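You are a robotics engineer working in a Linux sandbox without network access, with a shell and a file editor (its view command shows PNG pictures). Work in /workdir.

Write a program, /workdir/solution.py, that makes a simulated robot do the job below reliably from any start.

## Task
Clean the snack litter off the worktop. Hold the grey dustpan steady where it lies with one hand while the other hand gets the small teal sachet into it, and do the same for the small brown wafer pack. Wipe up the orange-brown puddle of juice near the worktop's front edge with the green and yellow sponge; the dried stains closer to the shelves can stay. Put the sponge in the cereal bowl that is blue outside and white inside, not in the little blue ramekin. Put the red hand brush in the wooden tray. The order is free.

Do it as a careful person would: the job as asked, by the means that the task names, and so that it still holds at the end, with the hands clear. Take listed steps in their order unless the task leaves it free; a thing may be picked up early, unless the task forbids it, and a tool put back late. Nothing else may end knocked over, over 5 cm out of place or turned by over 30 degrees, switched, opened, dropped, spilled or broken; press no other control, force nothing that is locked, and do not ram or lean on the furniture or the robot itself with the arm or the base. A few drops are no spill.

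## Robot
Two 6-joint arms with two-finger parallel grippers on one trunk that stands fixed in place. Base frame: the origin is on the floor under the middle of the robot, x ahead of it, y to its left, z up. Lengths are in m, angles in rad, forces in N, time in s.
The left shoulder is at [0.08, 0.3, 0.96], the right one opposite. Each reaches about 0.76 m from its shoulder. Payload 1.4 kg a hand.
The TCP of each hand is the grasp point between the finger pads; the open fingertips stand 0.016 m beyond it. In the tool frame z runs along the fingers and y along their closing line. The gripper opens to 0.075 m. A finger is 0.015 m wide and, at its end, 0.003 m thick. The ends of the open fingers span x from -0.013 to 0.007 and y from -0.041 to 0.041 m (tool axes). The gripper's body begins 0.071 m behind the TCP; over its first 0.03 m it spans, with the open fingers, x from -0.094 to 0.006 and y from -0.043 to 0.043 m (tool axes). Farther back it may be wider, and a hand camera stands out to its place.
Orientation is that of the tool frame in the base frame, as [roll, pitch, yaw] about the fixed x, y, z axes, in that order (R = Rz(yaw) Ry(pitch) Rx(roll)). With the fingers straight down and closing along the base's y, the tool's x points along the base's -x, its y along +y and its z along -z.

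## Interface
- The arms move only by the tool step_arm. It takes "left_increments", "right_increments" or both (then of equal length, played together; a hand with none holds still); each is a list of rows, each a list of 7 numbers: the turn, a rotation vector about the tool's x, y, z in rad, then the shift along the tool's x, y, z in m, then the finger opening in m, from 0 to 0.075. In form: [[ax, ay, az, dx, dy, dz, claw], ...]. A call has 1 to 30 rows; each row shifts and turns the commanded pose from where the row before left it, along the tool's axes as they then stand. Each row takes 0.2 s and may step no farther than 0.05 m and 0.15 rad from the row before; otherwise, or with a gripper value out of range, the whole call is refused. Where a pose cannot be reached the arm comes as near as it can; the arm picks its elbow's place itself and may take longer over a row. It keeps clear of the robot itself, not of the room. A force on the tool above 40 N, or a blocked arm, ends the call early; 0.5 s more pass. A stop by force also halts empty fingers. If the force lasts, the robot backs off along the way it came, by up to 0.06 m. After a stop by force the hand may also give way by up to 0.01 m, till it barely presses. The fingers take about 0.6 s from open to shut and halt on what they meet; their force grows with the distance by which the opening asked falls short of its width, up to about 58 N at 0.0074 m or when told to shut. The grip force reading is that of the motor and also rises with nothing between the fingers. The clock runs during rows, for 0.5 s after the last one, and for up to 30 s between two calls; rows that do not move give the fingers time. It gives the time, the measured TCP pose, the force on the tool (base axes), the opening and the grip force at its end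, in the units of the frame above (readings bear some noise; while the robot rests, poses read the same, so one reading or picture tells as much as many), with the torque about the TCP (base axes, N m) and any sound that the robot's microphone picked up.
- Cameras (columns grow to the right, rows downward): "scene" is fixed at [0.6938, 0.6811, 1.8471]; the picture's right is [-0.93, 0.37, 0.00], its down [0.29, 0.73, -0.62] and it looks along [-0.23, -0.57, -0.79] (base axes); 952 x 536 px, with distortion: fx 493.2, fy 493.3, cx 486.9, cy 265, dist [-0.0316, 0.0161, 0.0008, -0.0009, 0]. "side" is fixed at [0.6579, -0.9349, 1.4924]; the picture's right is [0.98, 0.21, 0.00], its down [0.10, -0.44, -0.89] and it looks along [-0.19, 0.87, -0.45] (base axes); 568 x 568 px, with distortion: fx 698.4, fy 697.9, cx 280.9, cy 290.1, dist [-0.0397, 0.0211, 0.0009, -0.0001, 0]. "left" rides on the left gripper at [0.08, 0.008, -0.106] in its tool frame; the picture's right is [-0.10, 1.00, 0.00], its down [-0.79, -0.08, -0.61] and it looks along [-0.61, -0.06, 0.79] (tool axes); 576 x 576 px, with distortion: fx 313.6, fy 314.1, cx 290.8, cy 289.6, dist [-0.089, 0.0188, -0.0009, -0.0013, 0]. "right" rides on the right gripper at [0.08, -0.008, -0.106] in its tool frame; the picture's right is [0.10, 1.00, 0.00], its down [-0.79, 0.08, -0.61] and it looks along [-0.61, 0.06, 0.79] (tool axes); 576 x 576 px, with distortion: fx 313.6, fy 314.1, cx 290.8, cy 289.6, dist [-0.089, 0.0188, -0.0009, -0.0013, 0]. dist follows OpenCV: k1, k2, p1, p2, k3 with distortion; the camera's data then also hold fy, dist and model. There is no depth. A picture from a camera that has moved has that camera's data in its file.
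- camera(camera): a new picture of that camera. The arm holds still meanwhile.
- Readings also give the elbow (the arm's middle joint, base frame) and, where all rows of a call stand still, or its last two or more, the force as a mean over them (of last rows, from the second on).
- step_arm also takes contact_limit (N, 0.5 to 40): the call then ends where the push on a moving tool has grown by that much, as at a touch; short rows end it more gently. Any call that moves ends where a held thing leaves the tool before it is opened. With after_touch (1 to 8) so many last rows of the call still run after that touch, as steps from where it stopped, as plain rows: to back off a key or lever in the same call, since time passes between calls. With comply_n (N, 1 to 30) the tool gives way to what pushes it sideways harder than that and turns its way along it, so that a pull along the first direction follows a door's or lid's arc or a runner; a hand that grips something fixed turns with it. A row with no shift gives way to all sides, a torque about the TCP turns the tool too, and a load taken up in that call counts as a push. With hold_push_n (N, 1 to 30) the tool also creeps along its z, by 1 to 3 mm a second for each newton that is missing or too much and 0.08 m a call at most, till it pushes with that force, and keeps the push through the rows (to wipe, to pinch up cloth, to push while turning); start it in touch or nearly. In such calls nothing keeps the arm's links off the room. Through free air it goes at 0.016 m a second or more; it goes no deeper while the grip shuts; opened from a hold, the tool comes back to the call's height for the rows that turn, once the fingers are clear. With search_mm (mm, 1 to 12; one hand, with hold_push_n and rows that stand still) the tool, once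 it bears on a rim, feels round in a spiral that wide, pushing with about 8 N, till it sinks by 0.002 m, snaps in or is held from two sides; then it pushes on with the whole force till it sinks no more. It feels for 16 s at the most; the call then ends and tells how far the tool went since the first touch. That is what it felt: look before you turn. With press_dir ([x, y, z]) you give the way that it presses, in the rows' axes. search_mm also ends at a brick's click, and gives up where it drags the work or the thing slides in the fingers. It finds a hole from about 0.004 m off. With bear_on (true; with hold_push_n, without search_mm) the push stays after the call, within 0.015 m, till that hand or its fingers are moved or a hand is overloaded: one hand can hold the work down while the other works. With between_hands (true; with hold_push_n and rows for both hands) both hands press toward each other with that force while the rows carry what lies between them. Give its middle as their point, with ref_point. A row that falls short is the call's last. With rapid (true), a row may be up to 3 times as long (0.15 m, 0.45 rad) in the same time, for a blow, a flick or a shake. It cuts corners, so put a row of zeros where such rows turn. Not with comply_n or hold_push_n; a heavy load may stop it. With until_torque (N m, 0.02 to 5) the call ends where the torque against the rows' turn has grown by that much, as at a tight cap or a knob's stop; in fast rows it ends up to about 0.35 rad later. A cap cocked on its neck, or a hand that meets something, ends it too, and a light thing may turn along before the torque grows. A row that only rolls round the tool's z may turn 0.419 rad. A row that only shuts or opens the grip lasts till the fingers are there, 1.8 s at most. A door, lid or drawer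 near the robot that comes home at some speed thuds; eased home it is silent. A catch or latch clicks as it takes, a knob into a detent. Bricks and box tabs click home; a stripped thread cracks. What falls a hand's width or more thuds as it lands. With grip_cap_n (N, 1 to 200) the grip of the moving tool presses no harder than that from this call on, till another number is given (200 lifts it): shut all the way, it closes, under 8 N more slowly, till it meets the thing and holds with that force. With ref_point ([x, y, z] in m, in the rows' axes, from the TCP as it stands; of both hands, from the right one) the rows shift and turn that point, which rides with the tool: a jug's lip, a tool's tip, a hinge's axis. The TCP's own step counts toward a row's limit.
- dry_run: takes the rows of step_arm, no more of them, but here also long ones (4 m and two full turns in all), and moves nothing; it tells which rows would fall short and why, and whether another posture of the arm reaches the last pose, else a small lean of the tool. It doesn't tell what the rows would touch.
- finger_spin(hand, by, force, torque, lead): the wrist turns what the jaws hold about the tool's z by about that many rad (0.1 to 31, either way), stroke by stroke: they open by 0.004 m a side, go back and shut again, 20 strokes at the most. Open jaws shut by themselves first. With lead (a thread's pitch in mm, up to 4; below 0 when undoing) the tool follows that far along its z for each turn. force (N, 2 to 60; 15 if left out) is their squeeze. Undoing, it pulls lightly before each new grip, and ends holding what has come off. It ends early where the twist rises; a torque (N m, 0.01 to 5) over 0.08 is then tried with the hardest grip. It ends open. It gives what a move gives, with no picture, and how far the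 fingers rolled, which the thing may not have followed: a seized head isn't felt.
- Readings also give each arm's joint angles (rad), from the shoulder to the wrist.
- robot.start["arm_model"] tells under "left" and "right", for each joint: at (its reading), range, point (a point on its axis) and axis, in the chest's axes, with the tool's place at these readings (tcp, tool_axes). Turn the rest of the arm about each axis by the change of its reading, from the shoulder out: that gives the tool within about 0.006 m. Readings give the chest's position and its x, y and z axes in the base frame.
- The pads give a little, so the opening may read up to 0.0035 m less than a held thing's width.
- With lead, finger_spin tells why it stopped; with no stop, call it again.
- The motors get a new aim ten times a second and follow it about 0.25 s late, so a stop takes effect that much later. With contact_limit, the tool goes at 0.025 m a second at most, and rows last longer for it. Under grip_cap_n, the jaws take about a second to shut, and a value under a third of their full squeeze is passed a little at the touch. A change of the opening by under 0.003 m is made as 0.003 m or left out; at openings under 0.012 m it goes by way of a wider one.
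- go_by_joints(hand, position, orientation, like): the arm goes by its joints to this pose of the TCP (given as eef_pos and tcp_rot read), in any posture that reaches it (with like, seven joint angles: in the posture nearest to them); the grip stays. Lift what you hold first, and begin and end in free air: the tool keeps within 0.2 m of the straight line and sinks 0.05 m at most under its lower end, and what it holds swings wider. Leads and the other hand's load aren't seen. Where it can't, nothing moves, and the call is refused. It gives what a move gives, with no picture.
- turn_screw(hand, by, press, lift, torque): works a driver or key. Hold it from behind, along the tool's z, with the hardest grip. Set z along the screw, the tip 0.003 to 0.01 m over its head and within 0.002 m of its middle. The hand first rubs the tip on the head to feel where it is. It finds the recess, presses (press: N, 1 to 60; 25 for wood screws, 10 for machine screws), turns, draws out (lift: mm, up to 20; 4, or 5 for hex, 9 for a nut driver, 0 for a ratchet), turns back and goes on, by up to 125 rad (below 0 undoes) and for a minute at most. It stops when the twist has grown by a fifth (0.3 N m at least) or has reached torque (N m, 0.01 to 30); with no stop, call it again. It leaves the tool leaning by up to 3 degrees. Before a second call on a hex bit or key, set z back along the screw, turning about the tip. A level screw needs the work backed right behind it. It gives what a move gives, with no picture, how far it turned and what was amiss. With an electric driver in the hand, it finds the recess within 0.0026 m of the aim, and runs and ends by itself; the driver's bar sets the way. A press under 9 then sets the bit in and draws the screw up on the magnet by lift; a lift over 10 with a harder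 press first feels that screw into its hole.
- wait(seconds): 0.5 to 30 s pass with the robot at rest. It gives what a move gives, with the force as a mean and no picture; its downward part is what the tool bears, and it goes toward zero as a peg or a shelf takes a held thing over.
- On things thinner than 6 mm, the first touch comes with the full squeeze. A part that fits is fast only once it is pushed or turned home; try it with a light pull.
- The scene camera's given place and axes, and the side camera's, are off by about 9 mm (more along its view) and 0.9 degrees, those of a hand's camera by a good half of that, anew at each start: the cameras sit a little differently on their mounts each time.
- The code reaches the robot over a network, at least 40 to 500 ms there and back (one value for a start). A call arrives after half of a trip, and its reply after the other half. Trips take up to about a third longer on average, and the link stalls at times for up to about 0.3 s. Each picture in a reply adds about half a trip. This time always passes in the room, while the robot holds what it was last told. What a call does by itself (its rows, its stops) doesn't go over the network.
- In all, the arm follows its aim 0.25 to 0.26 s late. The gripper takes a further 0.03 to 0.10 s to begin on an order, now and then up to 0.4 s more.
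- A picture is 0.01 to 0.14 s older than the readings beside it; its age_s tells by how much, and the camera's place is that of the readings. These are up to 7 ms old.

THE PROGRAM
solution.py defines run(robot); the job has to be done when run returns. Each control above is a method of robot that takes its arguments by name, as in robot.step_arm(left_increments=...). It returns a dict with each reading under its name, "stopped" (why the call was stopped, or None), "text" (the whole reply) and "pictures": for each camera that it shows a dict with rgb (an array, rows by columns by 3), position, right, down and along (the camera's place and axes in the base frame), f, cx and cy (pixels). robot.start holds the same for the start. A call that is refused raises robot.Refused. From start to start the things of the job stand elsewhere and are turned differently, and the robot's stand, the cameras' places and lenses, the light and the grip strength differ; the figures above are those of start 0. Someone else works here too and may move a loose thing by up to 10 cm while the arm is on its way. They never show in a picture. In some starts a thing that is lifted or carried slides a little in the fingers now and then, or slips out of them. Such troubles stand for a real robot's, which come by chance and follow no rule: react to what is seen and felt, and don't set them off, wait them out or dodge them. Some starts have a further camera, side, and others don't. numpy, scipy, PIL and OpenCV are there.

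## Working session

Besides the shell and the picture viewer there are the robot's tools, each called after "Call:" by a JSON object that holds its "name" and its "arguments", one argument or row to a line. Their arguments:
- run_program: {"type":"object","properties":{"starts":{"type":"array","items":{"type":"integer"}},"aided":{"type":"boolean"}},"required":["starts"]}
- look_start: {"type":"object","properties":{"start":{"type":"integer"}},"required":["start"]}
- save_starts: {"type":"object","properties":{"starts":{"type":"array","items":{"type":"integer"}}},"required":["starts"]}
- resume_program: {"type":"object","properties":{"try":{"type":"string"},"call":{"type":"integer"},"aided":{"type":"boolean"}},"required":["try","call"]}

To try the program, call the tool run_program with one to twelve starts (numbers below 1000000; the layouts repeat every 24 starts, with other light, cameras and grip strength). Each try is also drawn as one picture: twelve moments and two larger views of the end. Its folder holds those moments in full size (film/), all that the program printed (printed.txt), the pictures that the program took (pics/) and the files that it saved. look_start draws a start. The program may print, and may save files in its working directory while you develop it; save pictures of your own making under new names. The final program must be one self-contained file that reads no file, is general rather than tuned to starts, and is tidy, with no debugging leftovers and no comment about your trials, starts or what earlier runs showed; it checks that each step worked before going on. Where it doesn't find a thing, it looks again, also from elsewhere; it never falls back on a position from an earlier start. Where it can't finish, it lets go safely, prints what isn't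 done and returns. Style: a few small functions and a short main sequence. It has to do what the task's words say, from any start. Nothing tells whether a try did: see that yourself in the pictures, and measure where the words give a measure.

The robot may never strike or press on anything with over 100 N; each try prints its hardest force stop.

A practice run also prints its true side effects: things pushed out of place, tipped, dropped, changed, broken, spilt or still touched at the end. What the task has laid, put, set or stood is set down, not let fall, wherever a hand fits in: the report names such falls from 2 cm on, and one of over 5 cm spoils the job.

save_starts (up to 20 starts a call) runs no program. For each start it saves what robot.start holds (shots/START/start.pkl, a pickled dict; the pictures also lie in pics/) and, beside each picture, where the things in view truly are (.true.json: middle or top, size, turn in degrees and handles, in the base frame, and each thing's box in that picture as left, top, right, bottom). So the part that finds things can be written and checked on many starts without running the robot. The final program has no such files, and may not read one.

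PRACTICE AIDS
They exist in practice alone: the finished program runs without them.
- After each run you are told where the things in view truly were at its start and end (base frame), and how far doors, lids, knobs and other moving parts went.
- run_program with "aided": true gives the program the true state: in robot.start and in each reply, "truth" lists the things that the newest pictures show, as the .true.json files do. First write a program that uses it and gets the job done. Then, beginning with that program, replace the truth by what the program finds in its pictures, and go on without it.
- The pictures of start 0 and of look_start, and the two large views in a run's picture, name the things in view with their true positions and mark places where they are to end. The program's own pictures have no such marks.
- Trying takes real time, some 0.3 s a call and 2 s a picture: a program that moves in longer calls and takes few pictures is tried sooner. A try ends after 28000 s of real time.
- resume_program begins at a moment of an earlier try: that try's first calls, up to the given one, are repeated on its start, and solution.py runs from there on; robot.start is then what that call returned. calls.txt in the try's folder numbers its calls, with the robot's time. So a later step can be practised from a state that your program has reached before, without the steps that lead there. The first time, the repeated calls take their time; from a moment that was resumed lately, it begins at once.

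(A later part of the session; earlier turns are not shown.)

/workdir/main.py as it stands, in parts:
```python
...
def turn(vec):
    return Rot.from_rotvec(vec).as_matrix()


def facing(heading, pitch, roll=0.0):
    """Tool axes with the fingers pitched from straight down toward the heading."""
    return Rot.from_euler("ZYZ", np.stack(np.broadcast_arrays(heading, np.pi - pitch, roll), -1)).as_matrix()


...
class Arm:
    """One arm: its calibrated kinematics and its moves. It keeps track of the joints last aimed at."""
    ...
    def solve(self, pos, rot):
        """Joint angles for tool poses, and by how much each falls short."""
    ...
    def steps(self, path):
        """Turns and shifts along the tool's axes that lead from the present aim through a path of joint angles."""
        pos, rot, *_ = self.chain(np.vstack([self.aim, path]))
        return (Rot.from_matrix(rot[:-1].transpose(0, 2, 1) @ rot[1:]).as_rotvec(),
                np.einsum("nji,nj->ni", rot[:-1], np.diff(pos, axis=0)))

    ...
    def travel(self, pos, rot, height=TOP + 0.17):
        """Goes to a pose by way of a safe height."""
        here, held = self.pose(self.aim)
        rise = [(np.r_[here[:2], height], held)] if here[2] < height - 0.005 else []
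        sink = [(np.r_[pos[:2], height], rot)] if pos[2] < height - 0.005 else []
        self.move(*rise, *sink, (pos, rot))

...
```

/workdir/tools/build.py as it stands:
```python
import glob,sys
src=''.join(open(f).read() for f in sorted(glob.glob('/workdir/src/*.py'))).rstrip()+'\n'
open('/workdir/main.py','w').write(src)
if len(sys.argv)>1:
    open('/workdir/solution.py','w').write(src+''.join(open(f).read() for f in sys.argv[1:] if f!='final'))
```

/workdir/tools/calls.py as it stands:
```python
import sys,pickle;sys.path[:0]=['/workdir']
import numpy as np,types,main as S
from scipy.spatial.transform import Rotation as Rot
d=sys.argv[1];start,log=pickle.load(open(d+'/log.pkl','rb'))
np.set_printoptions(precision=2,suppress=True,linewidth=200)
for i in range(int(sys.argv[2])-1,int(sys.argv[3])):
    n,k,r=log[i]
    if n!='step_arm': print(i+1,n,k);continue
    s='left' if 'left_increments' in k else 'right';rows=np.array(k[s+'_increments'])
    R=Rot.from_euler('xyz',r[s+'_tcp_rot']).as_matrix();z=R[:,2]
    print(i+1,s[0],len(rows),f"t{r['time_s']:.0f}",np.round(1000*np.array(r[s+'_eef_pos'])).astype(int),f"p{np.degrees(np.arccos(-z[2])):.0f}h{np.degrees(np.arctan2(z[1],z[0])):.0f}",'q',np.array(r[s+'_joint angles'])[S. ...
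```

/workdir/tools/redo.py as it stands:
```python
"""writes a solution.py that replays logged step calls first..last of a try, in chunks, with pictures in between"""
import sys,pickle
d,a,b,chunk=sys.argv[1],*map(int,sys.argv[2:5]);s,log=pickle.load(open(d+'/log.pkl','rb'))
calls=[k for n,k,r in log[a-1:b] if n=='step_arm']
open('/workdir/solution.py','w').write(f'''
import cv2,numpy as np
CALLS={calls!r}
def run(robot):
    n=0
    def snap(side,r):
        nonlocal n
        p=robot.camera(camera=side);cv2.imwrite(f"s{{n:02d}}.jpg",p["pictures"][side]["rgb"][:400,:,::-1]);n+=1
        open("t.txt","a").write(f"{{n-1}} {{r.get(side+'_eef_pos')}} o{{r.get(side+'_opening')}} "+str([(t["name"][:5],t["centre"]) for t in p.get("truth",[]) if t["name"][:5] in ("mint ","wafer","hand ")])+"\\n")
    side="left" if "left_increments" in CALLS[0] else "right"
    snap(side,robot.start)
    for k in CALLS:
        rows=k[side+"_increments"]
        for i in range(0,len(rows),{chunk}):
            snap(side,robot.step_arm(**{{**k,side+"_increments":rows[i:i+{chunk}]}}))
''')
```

View /workdir/view/a.png

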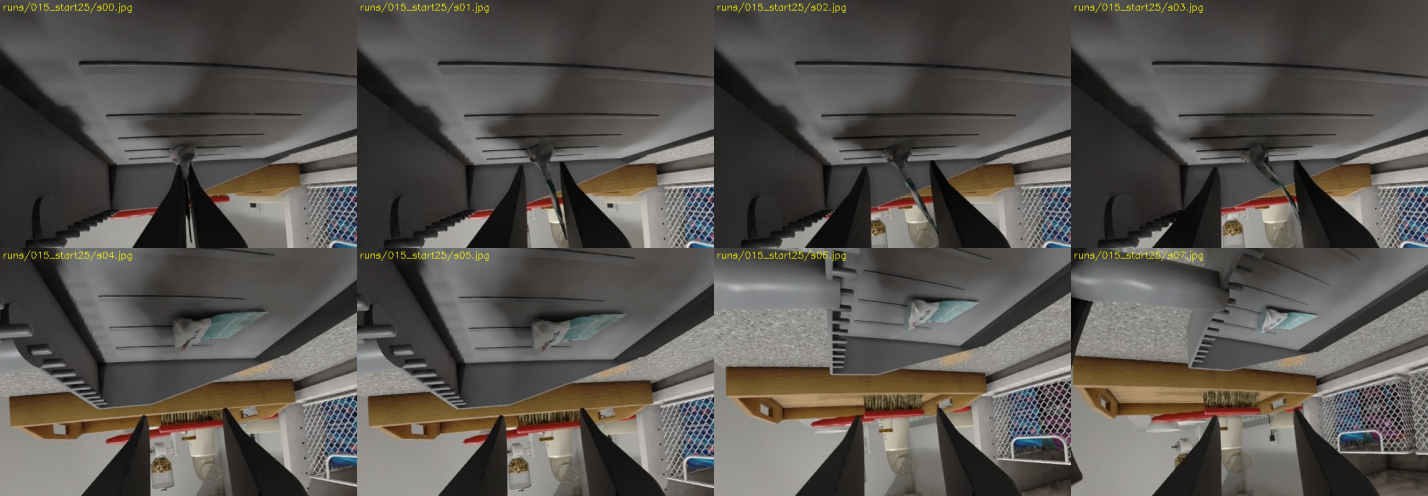

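```bash
cd /workdir
python3 tools/build.py; cat main.py > solution.py; cat >> solution.py <<'E'

def run(robot):
    import pickle
    L, R = Arm(robot, "left"), Arm(robot, "right"); rng = np.random.default_rng(0); out = []
    for pos, rot in (((.42, .045, .99), facing(0, np.radians(60))), ((.53, -.03, .99), facing(0, np.radians(55))), ((.38, -.09, .99), turn([.4, 0, 0]) @ facing(0, np.radians(60)))):
        pos = np.array(pos); R.travel(pos, rot, 1.08); qr = R.aim.copy(); n = 0
        while n < 70:
            r = facing(np.radians(rng.uniform(-100, 0)), np.radians(rng.uniform(35, 70)))
            end = pos + [rng.uniform(-.03, .2), rng.uniform(-.14, .02), rng.uniform(-.02, .1)]
            P = end + np.outer(np.linspace(.24, 0, 25), [rng.uniform(-.2, .5), 1, 0])
            q, miss = L.solve(P, np.tile(r, (25, 1, 1)))
            if miss.max() > .001 or q[:, 2].min() < .45: continue
            rows = np.c_[(*L.steps(q), np.full(25, .05))].tolist(); n += 1
            rep = robot.dry_run(left_increments=rows)
            out.append((qr, R.joints, q, rep["text"]))
    pickle.dump((robot.start, out), open("probe.pkl", "wb"))
E
```

```text
(no output)
```

Call:
{"name": "run_program", "arguments": {
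  "starts": [0],
  "aided": true
}}

```text
start 0: the program ran to its end; ended at 47 s after 214 calls; force stops 0; side effects: sponge was laid on the spill, not wiped over it; picture: runs/016_start0/film.png
truly, at the start (base frame, m): dustpan middle [0.542, 0.05, 0.912], turned 0.0 degrees; mint sachet middle [0.44, 0.212, 0.913], turned -101.0 degrees; wafer pack middle [0.757, 0.257, 0.927], turned -99.0 degrees; sponge middle [0.457, 0.441, 0.896]; cereal bowl middle [0.648, 0.385, 0.914], turned -84.0 degrees; hand brush middle [0.507, -0.133, 0.919], turned 176.0 degrees; wooden tray middle [0.585, -0.33, 0.911], turned 0.0 degrees; flour scoop middle [0.48, -0.6, 0.901], turned -70.0 degrees
truly, at the end (base frame, m): dustpan middle [0.542, 0.05, 0.912], turned 0.0 degrees; mint sachet middle [0.44, 0.212, 0.913], turned -101.0 degrees; wafer pack middle [0.757, 0.257, 0.927], turned -99.0 degrees; sponge middle [0.457, 0.441, 0.896]; cereal bowl middle [0.648, 0.385, 0.914], turned -84.0 degrees; hand brush middle [0.507, -0.133, 0.919], turned 176.0 degrees; wooden tray middle [0.585, -0.33, 0.911], turned 0.0 degrees
```

```bash
cd /workdir && wc -l src/*.py && cat src/a_base.py src/b_arm.py
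```

```text
   51 src/a_base.py
  137 src/b_arm.py
  130 src/c_cam.py
  168 src/d_things.py
   86 src/e_scene.py
  142 src/f_plan.py
  130 src/g_job.py
  844 total
"""Clears snack litter, a spill, a sponge and a hand brush from a worktop with two arms.

The hands survey the worktop with their cameras and calibrate themselves on its pattern. Things are found by fitting
their outlines to the pictures; grasps are chosen for reach and clearance; every step is checked and tried again.
"""
import collections
import contextlib
import itertools

import cv2
import numpy as np
from scipy.optimize import least_squares, minimize
from scipy.spatial import cKDTree
from scipy.spatial.transform import Rotation as Rot

TOP = 0.88
OPEN = 0.075
ROUNDS, TRIES = 12, 4
UP = np.array([0.0, 0.0, 1.0])
JOINTS = [0, 1, 3, 4, 5, 6]
FINGERTIPS = np.array([[0.006, -0.039, 0.015], [0.006, 0.039, 0.015]])
# x, y, z, heading, pitch and roll of the poses from which each hand views the worktop
SURVEY = {
    "left": [(0.33, 0.50, 1.15, 20, 36, 0), (0.33, 0.30, 1.15, 0, 36, 0), (0.37, 0.10, 1.13, -15, 38, 0),
             (0.54, 0.22, 1.07, -5, 38, 0), (0.45, 0.28, 1.05, 0, 22, 45), (0.43, 0.36, 1.05, 0, 20, -45)],
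    "right": [(0.30, -0.38, 1.15, 0, 30, 0), (0.33, -0.18, 1.15, 10, 36, 0), (0.38, 0.0, 1.10, 20, 38, 0),
              (0.42, -0.06, 1.06, 20, 30, -45), (0.44, 0.0, 1.06, 30, 36, 45), (0.54, -0.10, 1.07, 25, 44, 0)],
}


Grasp = collections.namedtuple("Grasp", "pos rot opening")


class Failure(Exception):
    """A step of the job cannot be done."""


def turn(vec):
    return Rot.from_rotvec(vec).as_matrix()


def facing(heading, pitch, roll=0.0):
    """Tool axes with the fingers pitched from straight down toward the heading."""
    return Rot.from_euler("ZYZ", np.stack(np.broadcast_arrays(heading, np.pi - pitch, roll), -1)).as_matrix()


def grid(x, y, step, height=TOP):
    xs, ys = np.meshgrid(np.arange(*x, step), np.arange(*y, step), indexing="ij")
    return np.dstack([xs, ys, np.full_like(xs, height)])


# ---------------------------------------------------------------- arms

class Arm:
    """One arm: its calibrated kinematics and its moves. It keeps track of the joints last aimed at."""

    def __init__(self, robot, side):
        self.robot, self.side, self.reply = robot, side, robot.start
        model, picture = robot.start["arm_model"][side], robot.start["pictures"][side]
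        chest = np.array(robot.start["chest position"])
        self.home, limits, self.axes, points = (np.array(model[k])[JOINTS] for k in ("at", "range", "axis", "point"))
        self.low, self.high = limits[:, 0] + [0, 0, 0.12, 0.02, 0.05, 0.05], limits[:, 1] - 0.02
        self.points, self.tcp = points + chest, model["tcp"] + chest
        self.tool = Rot.from_matrix(np.transpose(model["tool_axes"])).as_matrix()
        lens = np.transpose([picture[k] for k in ("right", "down", "along")])
        self.mount = self.tool.T @ (picture["position"] - self.tcp), Rot.from_matrix(self.tool.T @ lens).as_matrix()
        self.errors, self.mask, self.white = np.zeros(12), None, None
        self.aim, self.claw = self.joints, OPEN
        self.grasp, self.load = None, None

    @property
    def joints(self):
        return np.array(self.reply[self.side + "_joint angles"])[JOINTS]

    @property
    def opening(self):
        return self.reply[self.side + "_opening"]

    def chain(self, q):
        """For rows of joint angles: the tool's places and axes, and the joints' places and axes."""
        q = np.atleast_2d(q)
        rot, shift, points, axes = np.tile(np.eye(3), (len(q), 1, 1)), np.zeros((len(q), 3)), [], []
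        for point, axis, angle in zip(self.points, self.axes, (q - self.home).T):
            points.append(rot @ point + shift)
            axes.append(rot @ axis)
            rot = rot @ turn(np.outer(angle, axis))
            shift = points[-1] - rot @ point
        return rot @ self.tcp + shift, rot @ self.tool, np.stack(points, 1), np.stack(axes, 1)

    def links(self, q):
        """Points along the arm from its elbow to its hand, for rows of joint angles."""
        points = self.chain(q + self.errors[:6])[2][:, 2:]
        return np.hstack([points[:, :-1] + share * np.diff(points, axis=1) for share in np.linspace(0, 1, 6)])

    def pose(self, q=None):
        pos, rot, *_ = self.chain((self.joints if q is None else q) + self.errors[:6])
        return pos[0], rot[0]

    def camera(self, q):
        pos, rot, *_ = self.chain(q + self.errors[:6])
        return pos + rot @ (self.mount[0] + self.errors[6:9]), rot @ turn(self.errors[9:]) @ self.mount[1]

    def solve(self, pos, rot):
        """Joint angles for tool poses, and by how much each falls short."""
        pos, rot = np.reshape(pos, (-1, 3)), np.reshape(rot, (-1, 3, 3))
        q = np.tile([0, 0.5, 1.1, 1.0, 1.57, 0], (len(pos), 1))
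        for _ in range(25):
            at, held, points, axes = self.chain(q + self.errors[:6])
            slope = np.dstack([np.cross(axes, at[:, None] - points), 0.2 * axes])
            miss = np.c_[pos - at, 0.2 * Rot.from_matrix(rot @ held.transpose(0, 2, 1)).as_rotvec()]
            pull = (slope @ miss[..., None])[..., 0]
            slope[((q <= self.low) & (pull < 0)) | ((q >= self.high) & (pull > 0))] = 0
            step = np.linalg.solve(slope @ slope.transpose(0, 2, 1) + 1e-4 * np.eye(6), slope @ miss[..., None])
            q = np.clip(q + np.clip(step[..., 0], -0.4, 0.4), self.low, self.high)
        return q, np.linalg.norm(miss, axis=1)

    def steps(self, path):
        """Turns and shifts along the tool's axes that lead from the present aim through a path of joint angles."""
        pos, rot, *_ = self.chain(np.vstack([self.aim, path]))
        return (Rot.from_matrix(rot[:-1].transpose(0, 2, 1) @ rot[1:]).as_rotvec(),
                np.einsum("nji,nj->ni", rot[:-1], np.diff(pos, axis=0)))

    def play(self, path, claws=None, **options):
        rows = np.c_[(*self.steps(path), np.full(len(path), self.claw) if claws is None else claws)].tolist()
        for first in range(0, len(rows), 30):
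            self.reply = self.robot.step_arm(**{self.side + "_increments": rows[first:first + 30]}, **options)
            if trouble := self.reply["stopped"] or next((v for k, v in self.reply.items() if "out of reach" in k), None):
                self.aim = self.joints
                raise Failure(f"the {self.side} arm was stopped ({trouble})")
        self.aim = path[-1]

    def move(self, *poses, pace=0.035):
        """Goes through tool poses (place, axes) in straight lines, easing into each."""
        here, held = self.pose(self.aim)
        share, path = np.linspace(0, 1, 41)[1:, None], [self.aim]
        for pos, rot in poses:
            swing = Rot.from_matrix(held.T @ rot).as_rotvec()
            path.extend(self.solve(here + share * (pos - here), held @ turn(share * swing))[0])
            here, held = pos, rot
        turns, shifts = (np.linalg.norm(part, axis=1) for part in self.steps(path))
        rows = np.cumsum(np.maximum(turns / 0.12, shifts / pace))
        marks = np.concatenate([a + (b - a) * (1 - np.cos(np.linspace(0, np.pi, int(1.6 * (b - a)) + 2)[1:])) / 2
                                for a, b in zip(rows[::40], rows[40::40])])
        self.play(np.transpose([np.interp(marks, rows, angles) for angles in np.transpose(path)]))

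    def shift(self, by, pace=0.035):
        pos, rot = self.pose(self.aim)
        self.move((pos + by, rot), pace=pace)

    def travel(self, pos, rot, height=TOP + 0.17):
        """Goes to a pose by way of a safe height."""
        here, held = self.pose(self.aim)
        rise = [(np.r_[here[:2], height], held)] if here[2] < height - 0.005 else []
        sink = [(np.r_[pos[:2], height], rot)] if pos[2] < height - 0.005 else []
        self.move(*rise, *sink, (pos, rot))

    def settle(self, pos, rot):
        """Makes up for the joints' sag and friction near a pose."""
        goal = self.solve(pos, rot)[0]
        for _ in range(3):
            off = np.linalg.norm(self.pose()[0] - pos)
            if off > 0.025:
                raise Failure(f"the {self.side} hand is held up on its way")
            if off > 0.0015:
                self.play(self.aim + np.outer([0.5, 1], goal - self.joints))

    def descend(self, pos, rot):
        """Comes straight down to a pose, exactly and gently."""
        self.move((pos + 0.035 * UP, rot), pace=0.02)
        self.settle(pos + 0.035 * UP, rot)
        self.shift(-0.035 * UP, pace=0.008)
        self.settle(pos, rot)

    def grip(self, force):
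        self.claw = 0.0
        self.play(np.tile(self.aim, (6, 1)), grip_cap_n=force)

    def release(self):
        """Opens the fingers slowly and draws them up."""
        if self.grasp:
            self.claw, self.grasp, self.load = self.grasp.opening, None, None
            self.play(np.tile(self.aim, (10, 1)), np.linspace(np.clip(self.opening, 0.012, self.claw), self.claw, 10))
            self.shift(0.04 * UP, pace=0.015)

    def park(self):
        self.travel(np.array([0.3, 1.35 * self.points[0, 1], TOP + 0.22]), facing(0, 0.45))
```

```bash
cd /workdir && cat src/f_plan.py src/g_job.py
```

```text
# ---------------------------------------------------------------- choosing poses

def hand_points(opening):
    """Points on the fingers, the gripper's body, the camera and the wrist, in tool axes."""
    fingers = [(x, side * y, 0.016 - 0.076 * share) for share in np.linspace(0, 1, 9) for side in (-1, 1)
               for x in np.linspace(0.007, -0.013 - 0.077 * share, 2 + int(5 * share))
               for y in (opening / 2, opening / 2 + 0.003 + 0.027 * share)]
    body = itertools.product(np.linspace(-0.094, 0.006, 5), np.linspace(-0.045, 0.045, 5), (-0.071, -0.1))
    camera = [(x, y, z) for x, z in ((0.03, -0.1), (0.055, -0.1), (0.075, -0.1), (0.091, -0.096), (0.106, -0.117))
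              for y in np.linspace(-0.022, 0.022, 9)]
    wrist = itertools.product((-0.11, -0.045, -0.01), (-0.035, 0.035), (-0.15, -0.2, -0.25))
    return np.array([*fingers, *body, *camera, *wrist])


def obstacles(scene, load=None):
    """Point clouds of the things other than a load, filled in down to the worktop."""
    clouds = [(thing.points[:, None] - np.outer(np.arange(0, 0.1, 0.007), UP)).reshape(-1, 3)
              for shape, thing in scene.things.items() if not load or shape is not load.shape]
    return [cloud[cloud[:, 2] > TOP] for cloud in clouds]


def nearest(cloud, points, reach=0.045):
    """For each set of points, how near it comes to a cloud."""
    return cKDTree(cloud).query(points, distance_upper_bound=reach)[0].min(1)


def arm_gap(scene, arm, q):
    """How far the arm stays from the other one, for rows of joint angles."""
    def parts(arm, q):
        pos, rot, *_ = arm.chain(q + arm.errors[:6])
        return (pos[:, None] + hand_points(OPEN)[::3] @ rot.transpose(0, 2, 1), 0.012), (arm.links(q), 0.045)

    other = scene.arms[arm is scene.left]
    return np.min([nearest(theirs[0], ours, 0.14) - a - b
                   for (ours, a), (theirs, b) in itertools.product(parts(arm, q), parts(other, other.joints))], 0)


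def awkwardness(scene, arm, pos, rot, opening, load=None, rise=0.07):
    """A cost for each tool pose that grows near obstacles and the joints' limits; infinite where it is impossible."""
    q, miss = arm.solve(pos, rot)
    cost, fine = np.full(len(pos), np.inf), np.flatnonzero(miss < 0.001)
    if not fine.size:
        return cost
    pos, rot, q = pos[fine], rot[fine], q[fine]
    raised, short = arm.solve(pos + rise * UP, rot)
    points = pos[:, None] + hand_points(opening) @ rot.transpose(0, 2, 1)
    gaps = [2 * (points[..., 2].min(1) - TOP), np.minimum(arm_gap(scene, arm, q), arm_gap(scene, arm, raised))]
    if load:
        points = np.hstack([points, (pos + 0.025 * UP)[:, None] + load.points[::2] @ rot.transpose(0, 2, 1)])
    gaps = np.array(gaps + [nearest(cloud, points) for cloud in obstacles(scene, load)])
    cost[fine] = np.where(gaps.min(0) > 0.003, 10 * np.exp(-gaps / 0.007).sum(0), np.inf)
    cost[fine] += 2 * np.exp(-np.minimum(q - arm.low, arm.high - q) / 0.12).sum(1)
    cost[fine] += 100 * short
    return cost


def cheapest(costs, purpose):
    if not np.isfinite(costs).any():
        raise Failure(f"there is no room to {purpose}")
    return np.unravel_index(np.argmin(costs), np.shape(costs))


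def viewpoints(scene, arm, place, rot):
    """Tool poses from which the camera sees a place: from aside, if the hand is empty, then about as the axes face."""
    swing, pitch = np.transpose(list(itertools.product(np.linspace(-1.5, 1.5, 11), np.radians([20, 30, 40, 50, 60]))))
    heading = np.arctan2(-rot[0, 1], rot[1, 1]) + swing
    axes = facing(heading, pitch)
    pos = place - 0.23 * facing(heading, pitch + (0.07 if arm.load else 0.2))[..., 2] - axes @ arm.mount[0]
    costs = awkwardness(scene, arm, pos, axes, OPEN, arm.load, 0.02) + 5 * (pitch - min(np.arccos(-rot[2, 2]), 0.8)) ** 2
    last = costs + 3 * np.abs(swing)
    pairs = costs[:, None] + last + 8 * np.abs(np.abs(swing[:, None] - swing) - 0.9)
    return [(pos[i], axes[i]) for i in cheapest(last if arm.load else pairs, "look closely")]


def grasps(scene, arm, thing):
    """The best grasp of a thing at each pitch of the hand, with its cost."""
    side, skew, lean, pitch = np.transpose(list(itertools.product(
        (-np.pi / 2, np.pi / 2), (-0.5, -0.25, 0, 0.25, 0.5), (-0.35, -0.17, 0, 0.17, 0.35),
        np.radians([0, 10, 20, 30, 40, 50, 55, 60, 65, 70, 75]))))
    best = {}
    for point, axis, opening, cost in thing.shape.grips:
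        line, pos = thing.rot[:, axis], thing.world(point)
        if abs(line[2]) > 0.5:
            continue
        pos[2] = max(pos[2], scene.floor(thing.shape, pos) + 0.021)
        rot = Rot.from_euler("ZX", np.c_[np.arctan2(line[1], line[0]) + side + skew, lean]).as_matrix() @ facing(0, pitch)
        costs = cost + (skew * np.ptp(thing.points @ np.cross(line, UP)) / 0.015) ** 2 + (lean / 0.17) ** 2
        costs += 3 * (pitch - thing.shape.pitch) ** 2 + awkwardness(scene, arm, np.tile(pos, (len(rot), 1)), rot, opening)
        for i in np.flatnonzero(np.isfinite(costs)):
            if costs[i] < best.get(pitch[i], [np.inf])[0]:
                best[pitch[i]] = costs[i], Grasp(pos, rot[i], opening)
    return list(best.values())


def in_hand(thing, grasp):
    """The thing in the tool's axes."""
    return Thing(thing.shape, (thing.pos - grasp.pos) @ grasp.rot, grasp.rot.T @ thing.rot)


def placings(load, grasp, spots, floor, tips=(0,)):
    """Tool poses that rest a held thing on spots as it lay when it was grasped, turned by any yaw and tipped a little."""
    yaw, tip, spot = np.transpose(list(itertools.product(np.radians(np.arange(-180, 180, 15)), tips, range(len(spots)))))
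    rot = turn(np.outer(yaw, UP)) @ grasp.rot @ turn(np.outer(tip, [0, 1, 0]))
    pos = np.array(spots)[spot.astype(int)] - rot @ load.pos
    pos[:, 2] = floor - (rot[:, 2] @ load.points.T).min(1)
    slenderness = np.ptp(load.points @ grasp.rot[2]) / load.shape.size.min()
    return pos, rot, 0.3 * np.abs(yaw) + 100 * np.abs(tip) * load.shape.size.max() * slenderness


def fillings(scene, arm, load, grasp, target):
    """Ways to set a held thing down in a target, which is filled from its far side: places, axes and costs."""
    spots = [target.world(spot) for spot in target.shape.spots]
    pos, rot, costs = placings(load, grasp, spots, TOP + target.shape.hollow[4], np.linspace(-0.35, 0.35, 5))
    costs += 50 * np.sign(arm.points[0, 1]) * (pos[:, 1] - target.pos[1]) + 30 * (pos - target.pos) @ target.rot[:, 0]
    return pos, rot, costs + awkwardness(scene, arm, pos, rot, grasp.opening, load)


def best_placing(scene, arm, target):
    pos, rot, costs = fillings(scene, arm, arm.load, arm.grasp, scene[target])
    best = cheapest(costs, f"put the {arm.load.shape.name} in the {target.name}")
    return pos[best], rot[best]


def best_grasp(scene, arm, shape, target):
    """The best way to pinch a thing so that it can then be set down in the target, if there is one."""
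    found = grasps(scene, arm, scene[shape])
    costs = [cost + (fillings(scene, arm, in_hand(scene[shape], grasp), grasp, scene[target])[2].min() if target else 0)
             for cost, grasp in found]
    return found[cheapest(costs, f"grip the {shape.name}")[0]][1]


def best_strokes(scene, arm):
    """Tool places that take the held sponge to and fro over the juice, lengthwise and across, and the tool's axes."""
    low, high = np.vstack(scene.juice).min(0), np.vstack(scene.juice).max(0)
    zigzag = np.array([(0, 0, 0), (-1, -1, 0), (1, -1, 0), (1, 0, 0), (-1, 0, 0), (-1, 1, 0), (1, 1, 0)])
    strokes = np.vstack([zigzag, -zigzag[::-1, [1, 0, 2]]]) * np.maximum((high - low) / 2 - 0.015, 0.015)
    pos, rot, costs = placings(arm.load, arm.grasp, [(low + high) / 2], TOP)
    costs += np.max([awkwardness(scene, arm, pos + stroke, rot, arm.opening, arm.load) for stroke in strokes[:7]], 0)
    best = cheapest(costs, "wipe")
    return pos[best] + strokes, rot[best]


# ---------------------------------------------------------------- handling

def go_over(scene, arm, pos, rot):
    """Takes the hand and its load to a pose, or over it, at a height that clears everything on the way."""
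    here, held = arm.pose()
    points = np.vstack([hand_points(OPEN), *([arm.load.points] if arm.load else [])])
    hang = -min((points @ held[2]).min(), (points @ rot[2]).min())
    way, cloud = cKDTree(np.linspace(here[:2], pos[:2], 20)), np.vstack(obstacles(scene))
    height = cloud[way.query(cloud[:, :2])[0] < 0.17, 2].max(initial=TOP + 0.02) + hang + 0.025
    arm.travel(np.r_[pos[:2], max(pos[2], height)], rot, height)


def inspect(scene, arm, place, rot):
    """Close views of a place."""
    views = []
    for pose in viewpoints(scene, arm, place, rot):
        go_over(scene, arm, *pose)
        views.append(View(arm))
    return views


def approach(scene, arm, shape, plan):
    """Looks closely at a thing until it is where expected, and returns the plan made for it."""
    for _ in range(3):
        expected = scene[shape].pos
        scene.update(shape, inspect(scene, arm, *plan()[:2]))
        if np.linalg.norm(scene[shape].pos - expected) < 0.015 + 0.05 * shape.size.max():
            return plan()
    raise Failure(f"the {shape.name} does not stay in its place")


def pinch(scene, arm, shape, target=None):
    """Closes the hand on a thing where it lies."""
    grasp = approach(scene, arm, shape, lambda: best_grasp(scene, arm, shape, target))
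    arm.claw = grasp.opening
    go_over(scene, arm, grasp.pos, grasp.rot)
    arm.descend(grasp.pos, grasp.rot)
    arm.grasp = Grasp(*arm.pose(), grasp.opening)
    arm.grip(shape.squeeze)
    if arm.opening < 0.0007:
        raise Failure(f"the fingers closed beside the {shape.name}")


def pick_up(scene, arm, shape, target):
    pinch(scene, arm, shape, target)
    arm.load = in_hand(scene.things.pop(shape), arm.grasp)
    arm.shift(0.03 * UP, pace=0.015)


def set_down(scene, arm, pos, rot):
    go_over(scene, arm, pos, rot)
    arm.descend(pos + 0.002 * UP, rot)
    scene.things[arm.load.shape] = Thing(arm.load.shape, pos + rot @ arm.load.pos, rot @ arm.load.rot)
    arm.release()


def put_in(scene, arm, target):
    """Sets the held thing down in a target and checks that it stays there."""
    shape, plan = arm.load.shape, lambda: best_placing(scene, arm, target)
    pos, rot = plan() if target is PAN else approach(scene, arm, target, plan)
    set_down(scene, arm, pos, rot)
    scene.update(shape, inspect(scene, arm, scene[shape].pos, rot))
    if not scene.inside(shape, target):
        raise Failure(f"the {shape.name} did not stay in the {target.name}")


def wipe(scene, arm):
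    """Rubs the held sponge over the juice, more firmly each time, until none is to be seen."""
    for depth in (0.009, 0.012, 0.015, 0.015):
        if not scene.juice:
            return
        strokes, rot = best_strokes(scene, arm)
        go_over(scene, arm, strokes[0], rot)
        arm.descend(strokes[0], rot)
        aim, axes = arm.pose(arm.aim)
        arm.move(*[(aim + stroke - strokes[0] - depth * UP, axes) for stroke in strokes], pace=0.015)
        scene.locate_juice(inspect(scene, arm, scene.spill.mean((0, 1)), rot))


def withdraw(scene, mishaps):
    """Puts back what is carried, lets go and takes both hands out of the way, as far as each of these can be done."""
    for arm in scene.arms:
        if arm.load:
            with contextlib.suppress(*mishaps):
                set_down(scene, arm, arm.grasp.pos, arm.grasp.rot)
        for step in (arm.release, arm.park):
            with contextlib.suppress(*mishaps):
                step()


# ---------------------------------------------------------------- the job

def chores(scene):
    """The things that are still to be dealt with and their targets, in a handy order."""
    litter = sorted((SACHET, WAFER), key=lambda shape: scene[shape].pos[0] if shape in scene.things else np.inf)
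    listed = [(BRUSH, TRAY), *((shape, PAN) for shape in litter), (SPONGE, BOWL)]
    wet = scene.spill is None or bool(scene.juice)
    return [(shape, target) for shape, target in listed if not scene.inside(shape, target) or (shape is SPONGE and wet)]


def do_chore(scene, shape, target):
    """Takes a thing to its target: litter while the right hand holds the dustpan, the sponge by way of the juice."""
    arm = scene.right if shape is BRUSH else scene.left
    if target is PAN and not scene.right.grasp:
        pinch(scene, scene.right, PAN)
    elif target is not PAN and scene.right.grasp:
        scene.right.release()
        scene.right.park()
    pick_up(scene, arm, shape, target)
    if shape is SPONGE:
        wipe(scene, arm)
    put_in(scene, arm, target)


def run(robot):
    scene, tries, mishaps = Scene(robot), collections.Counter(), (Failure, robot.Refused)
    for sideways in itertools.islice(itertools.cycle((0, 0.02, -0.02)), ROUNDS):
        try:
            scene.survey(sideways)
            due = [chore for chore in chores(scene) if tries[chore] < TRIES]
            if not due:
                break
            for chore in sorted(due, key=lambda chore: tries[chore] // 2):
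                tries[chore] += 1
                do_chore(scene, *chore)
        except mishaps as mishap:
            print(f"Starting over: {mishap}")
        withdraw(scene, mishaps)
    for shape, target in chores(scene):
        print(f"Not done: {'wiping up the juice, then ' * (shape is SPONGE)}the {shape.name} into the {target.name}")
```

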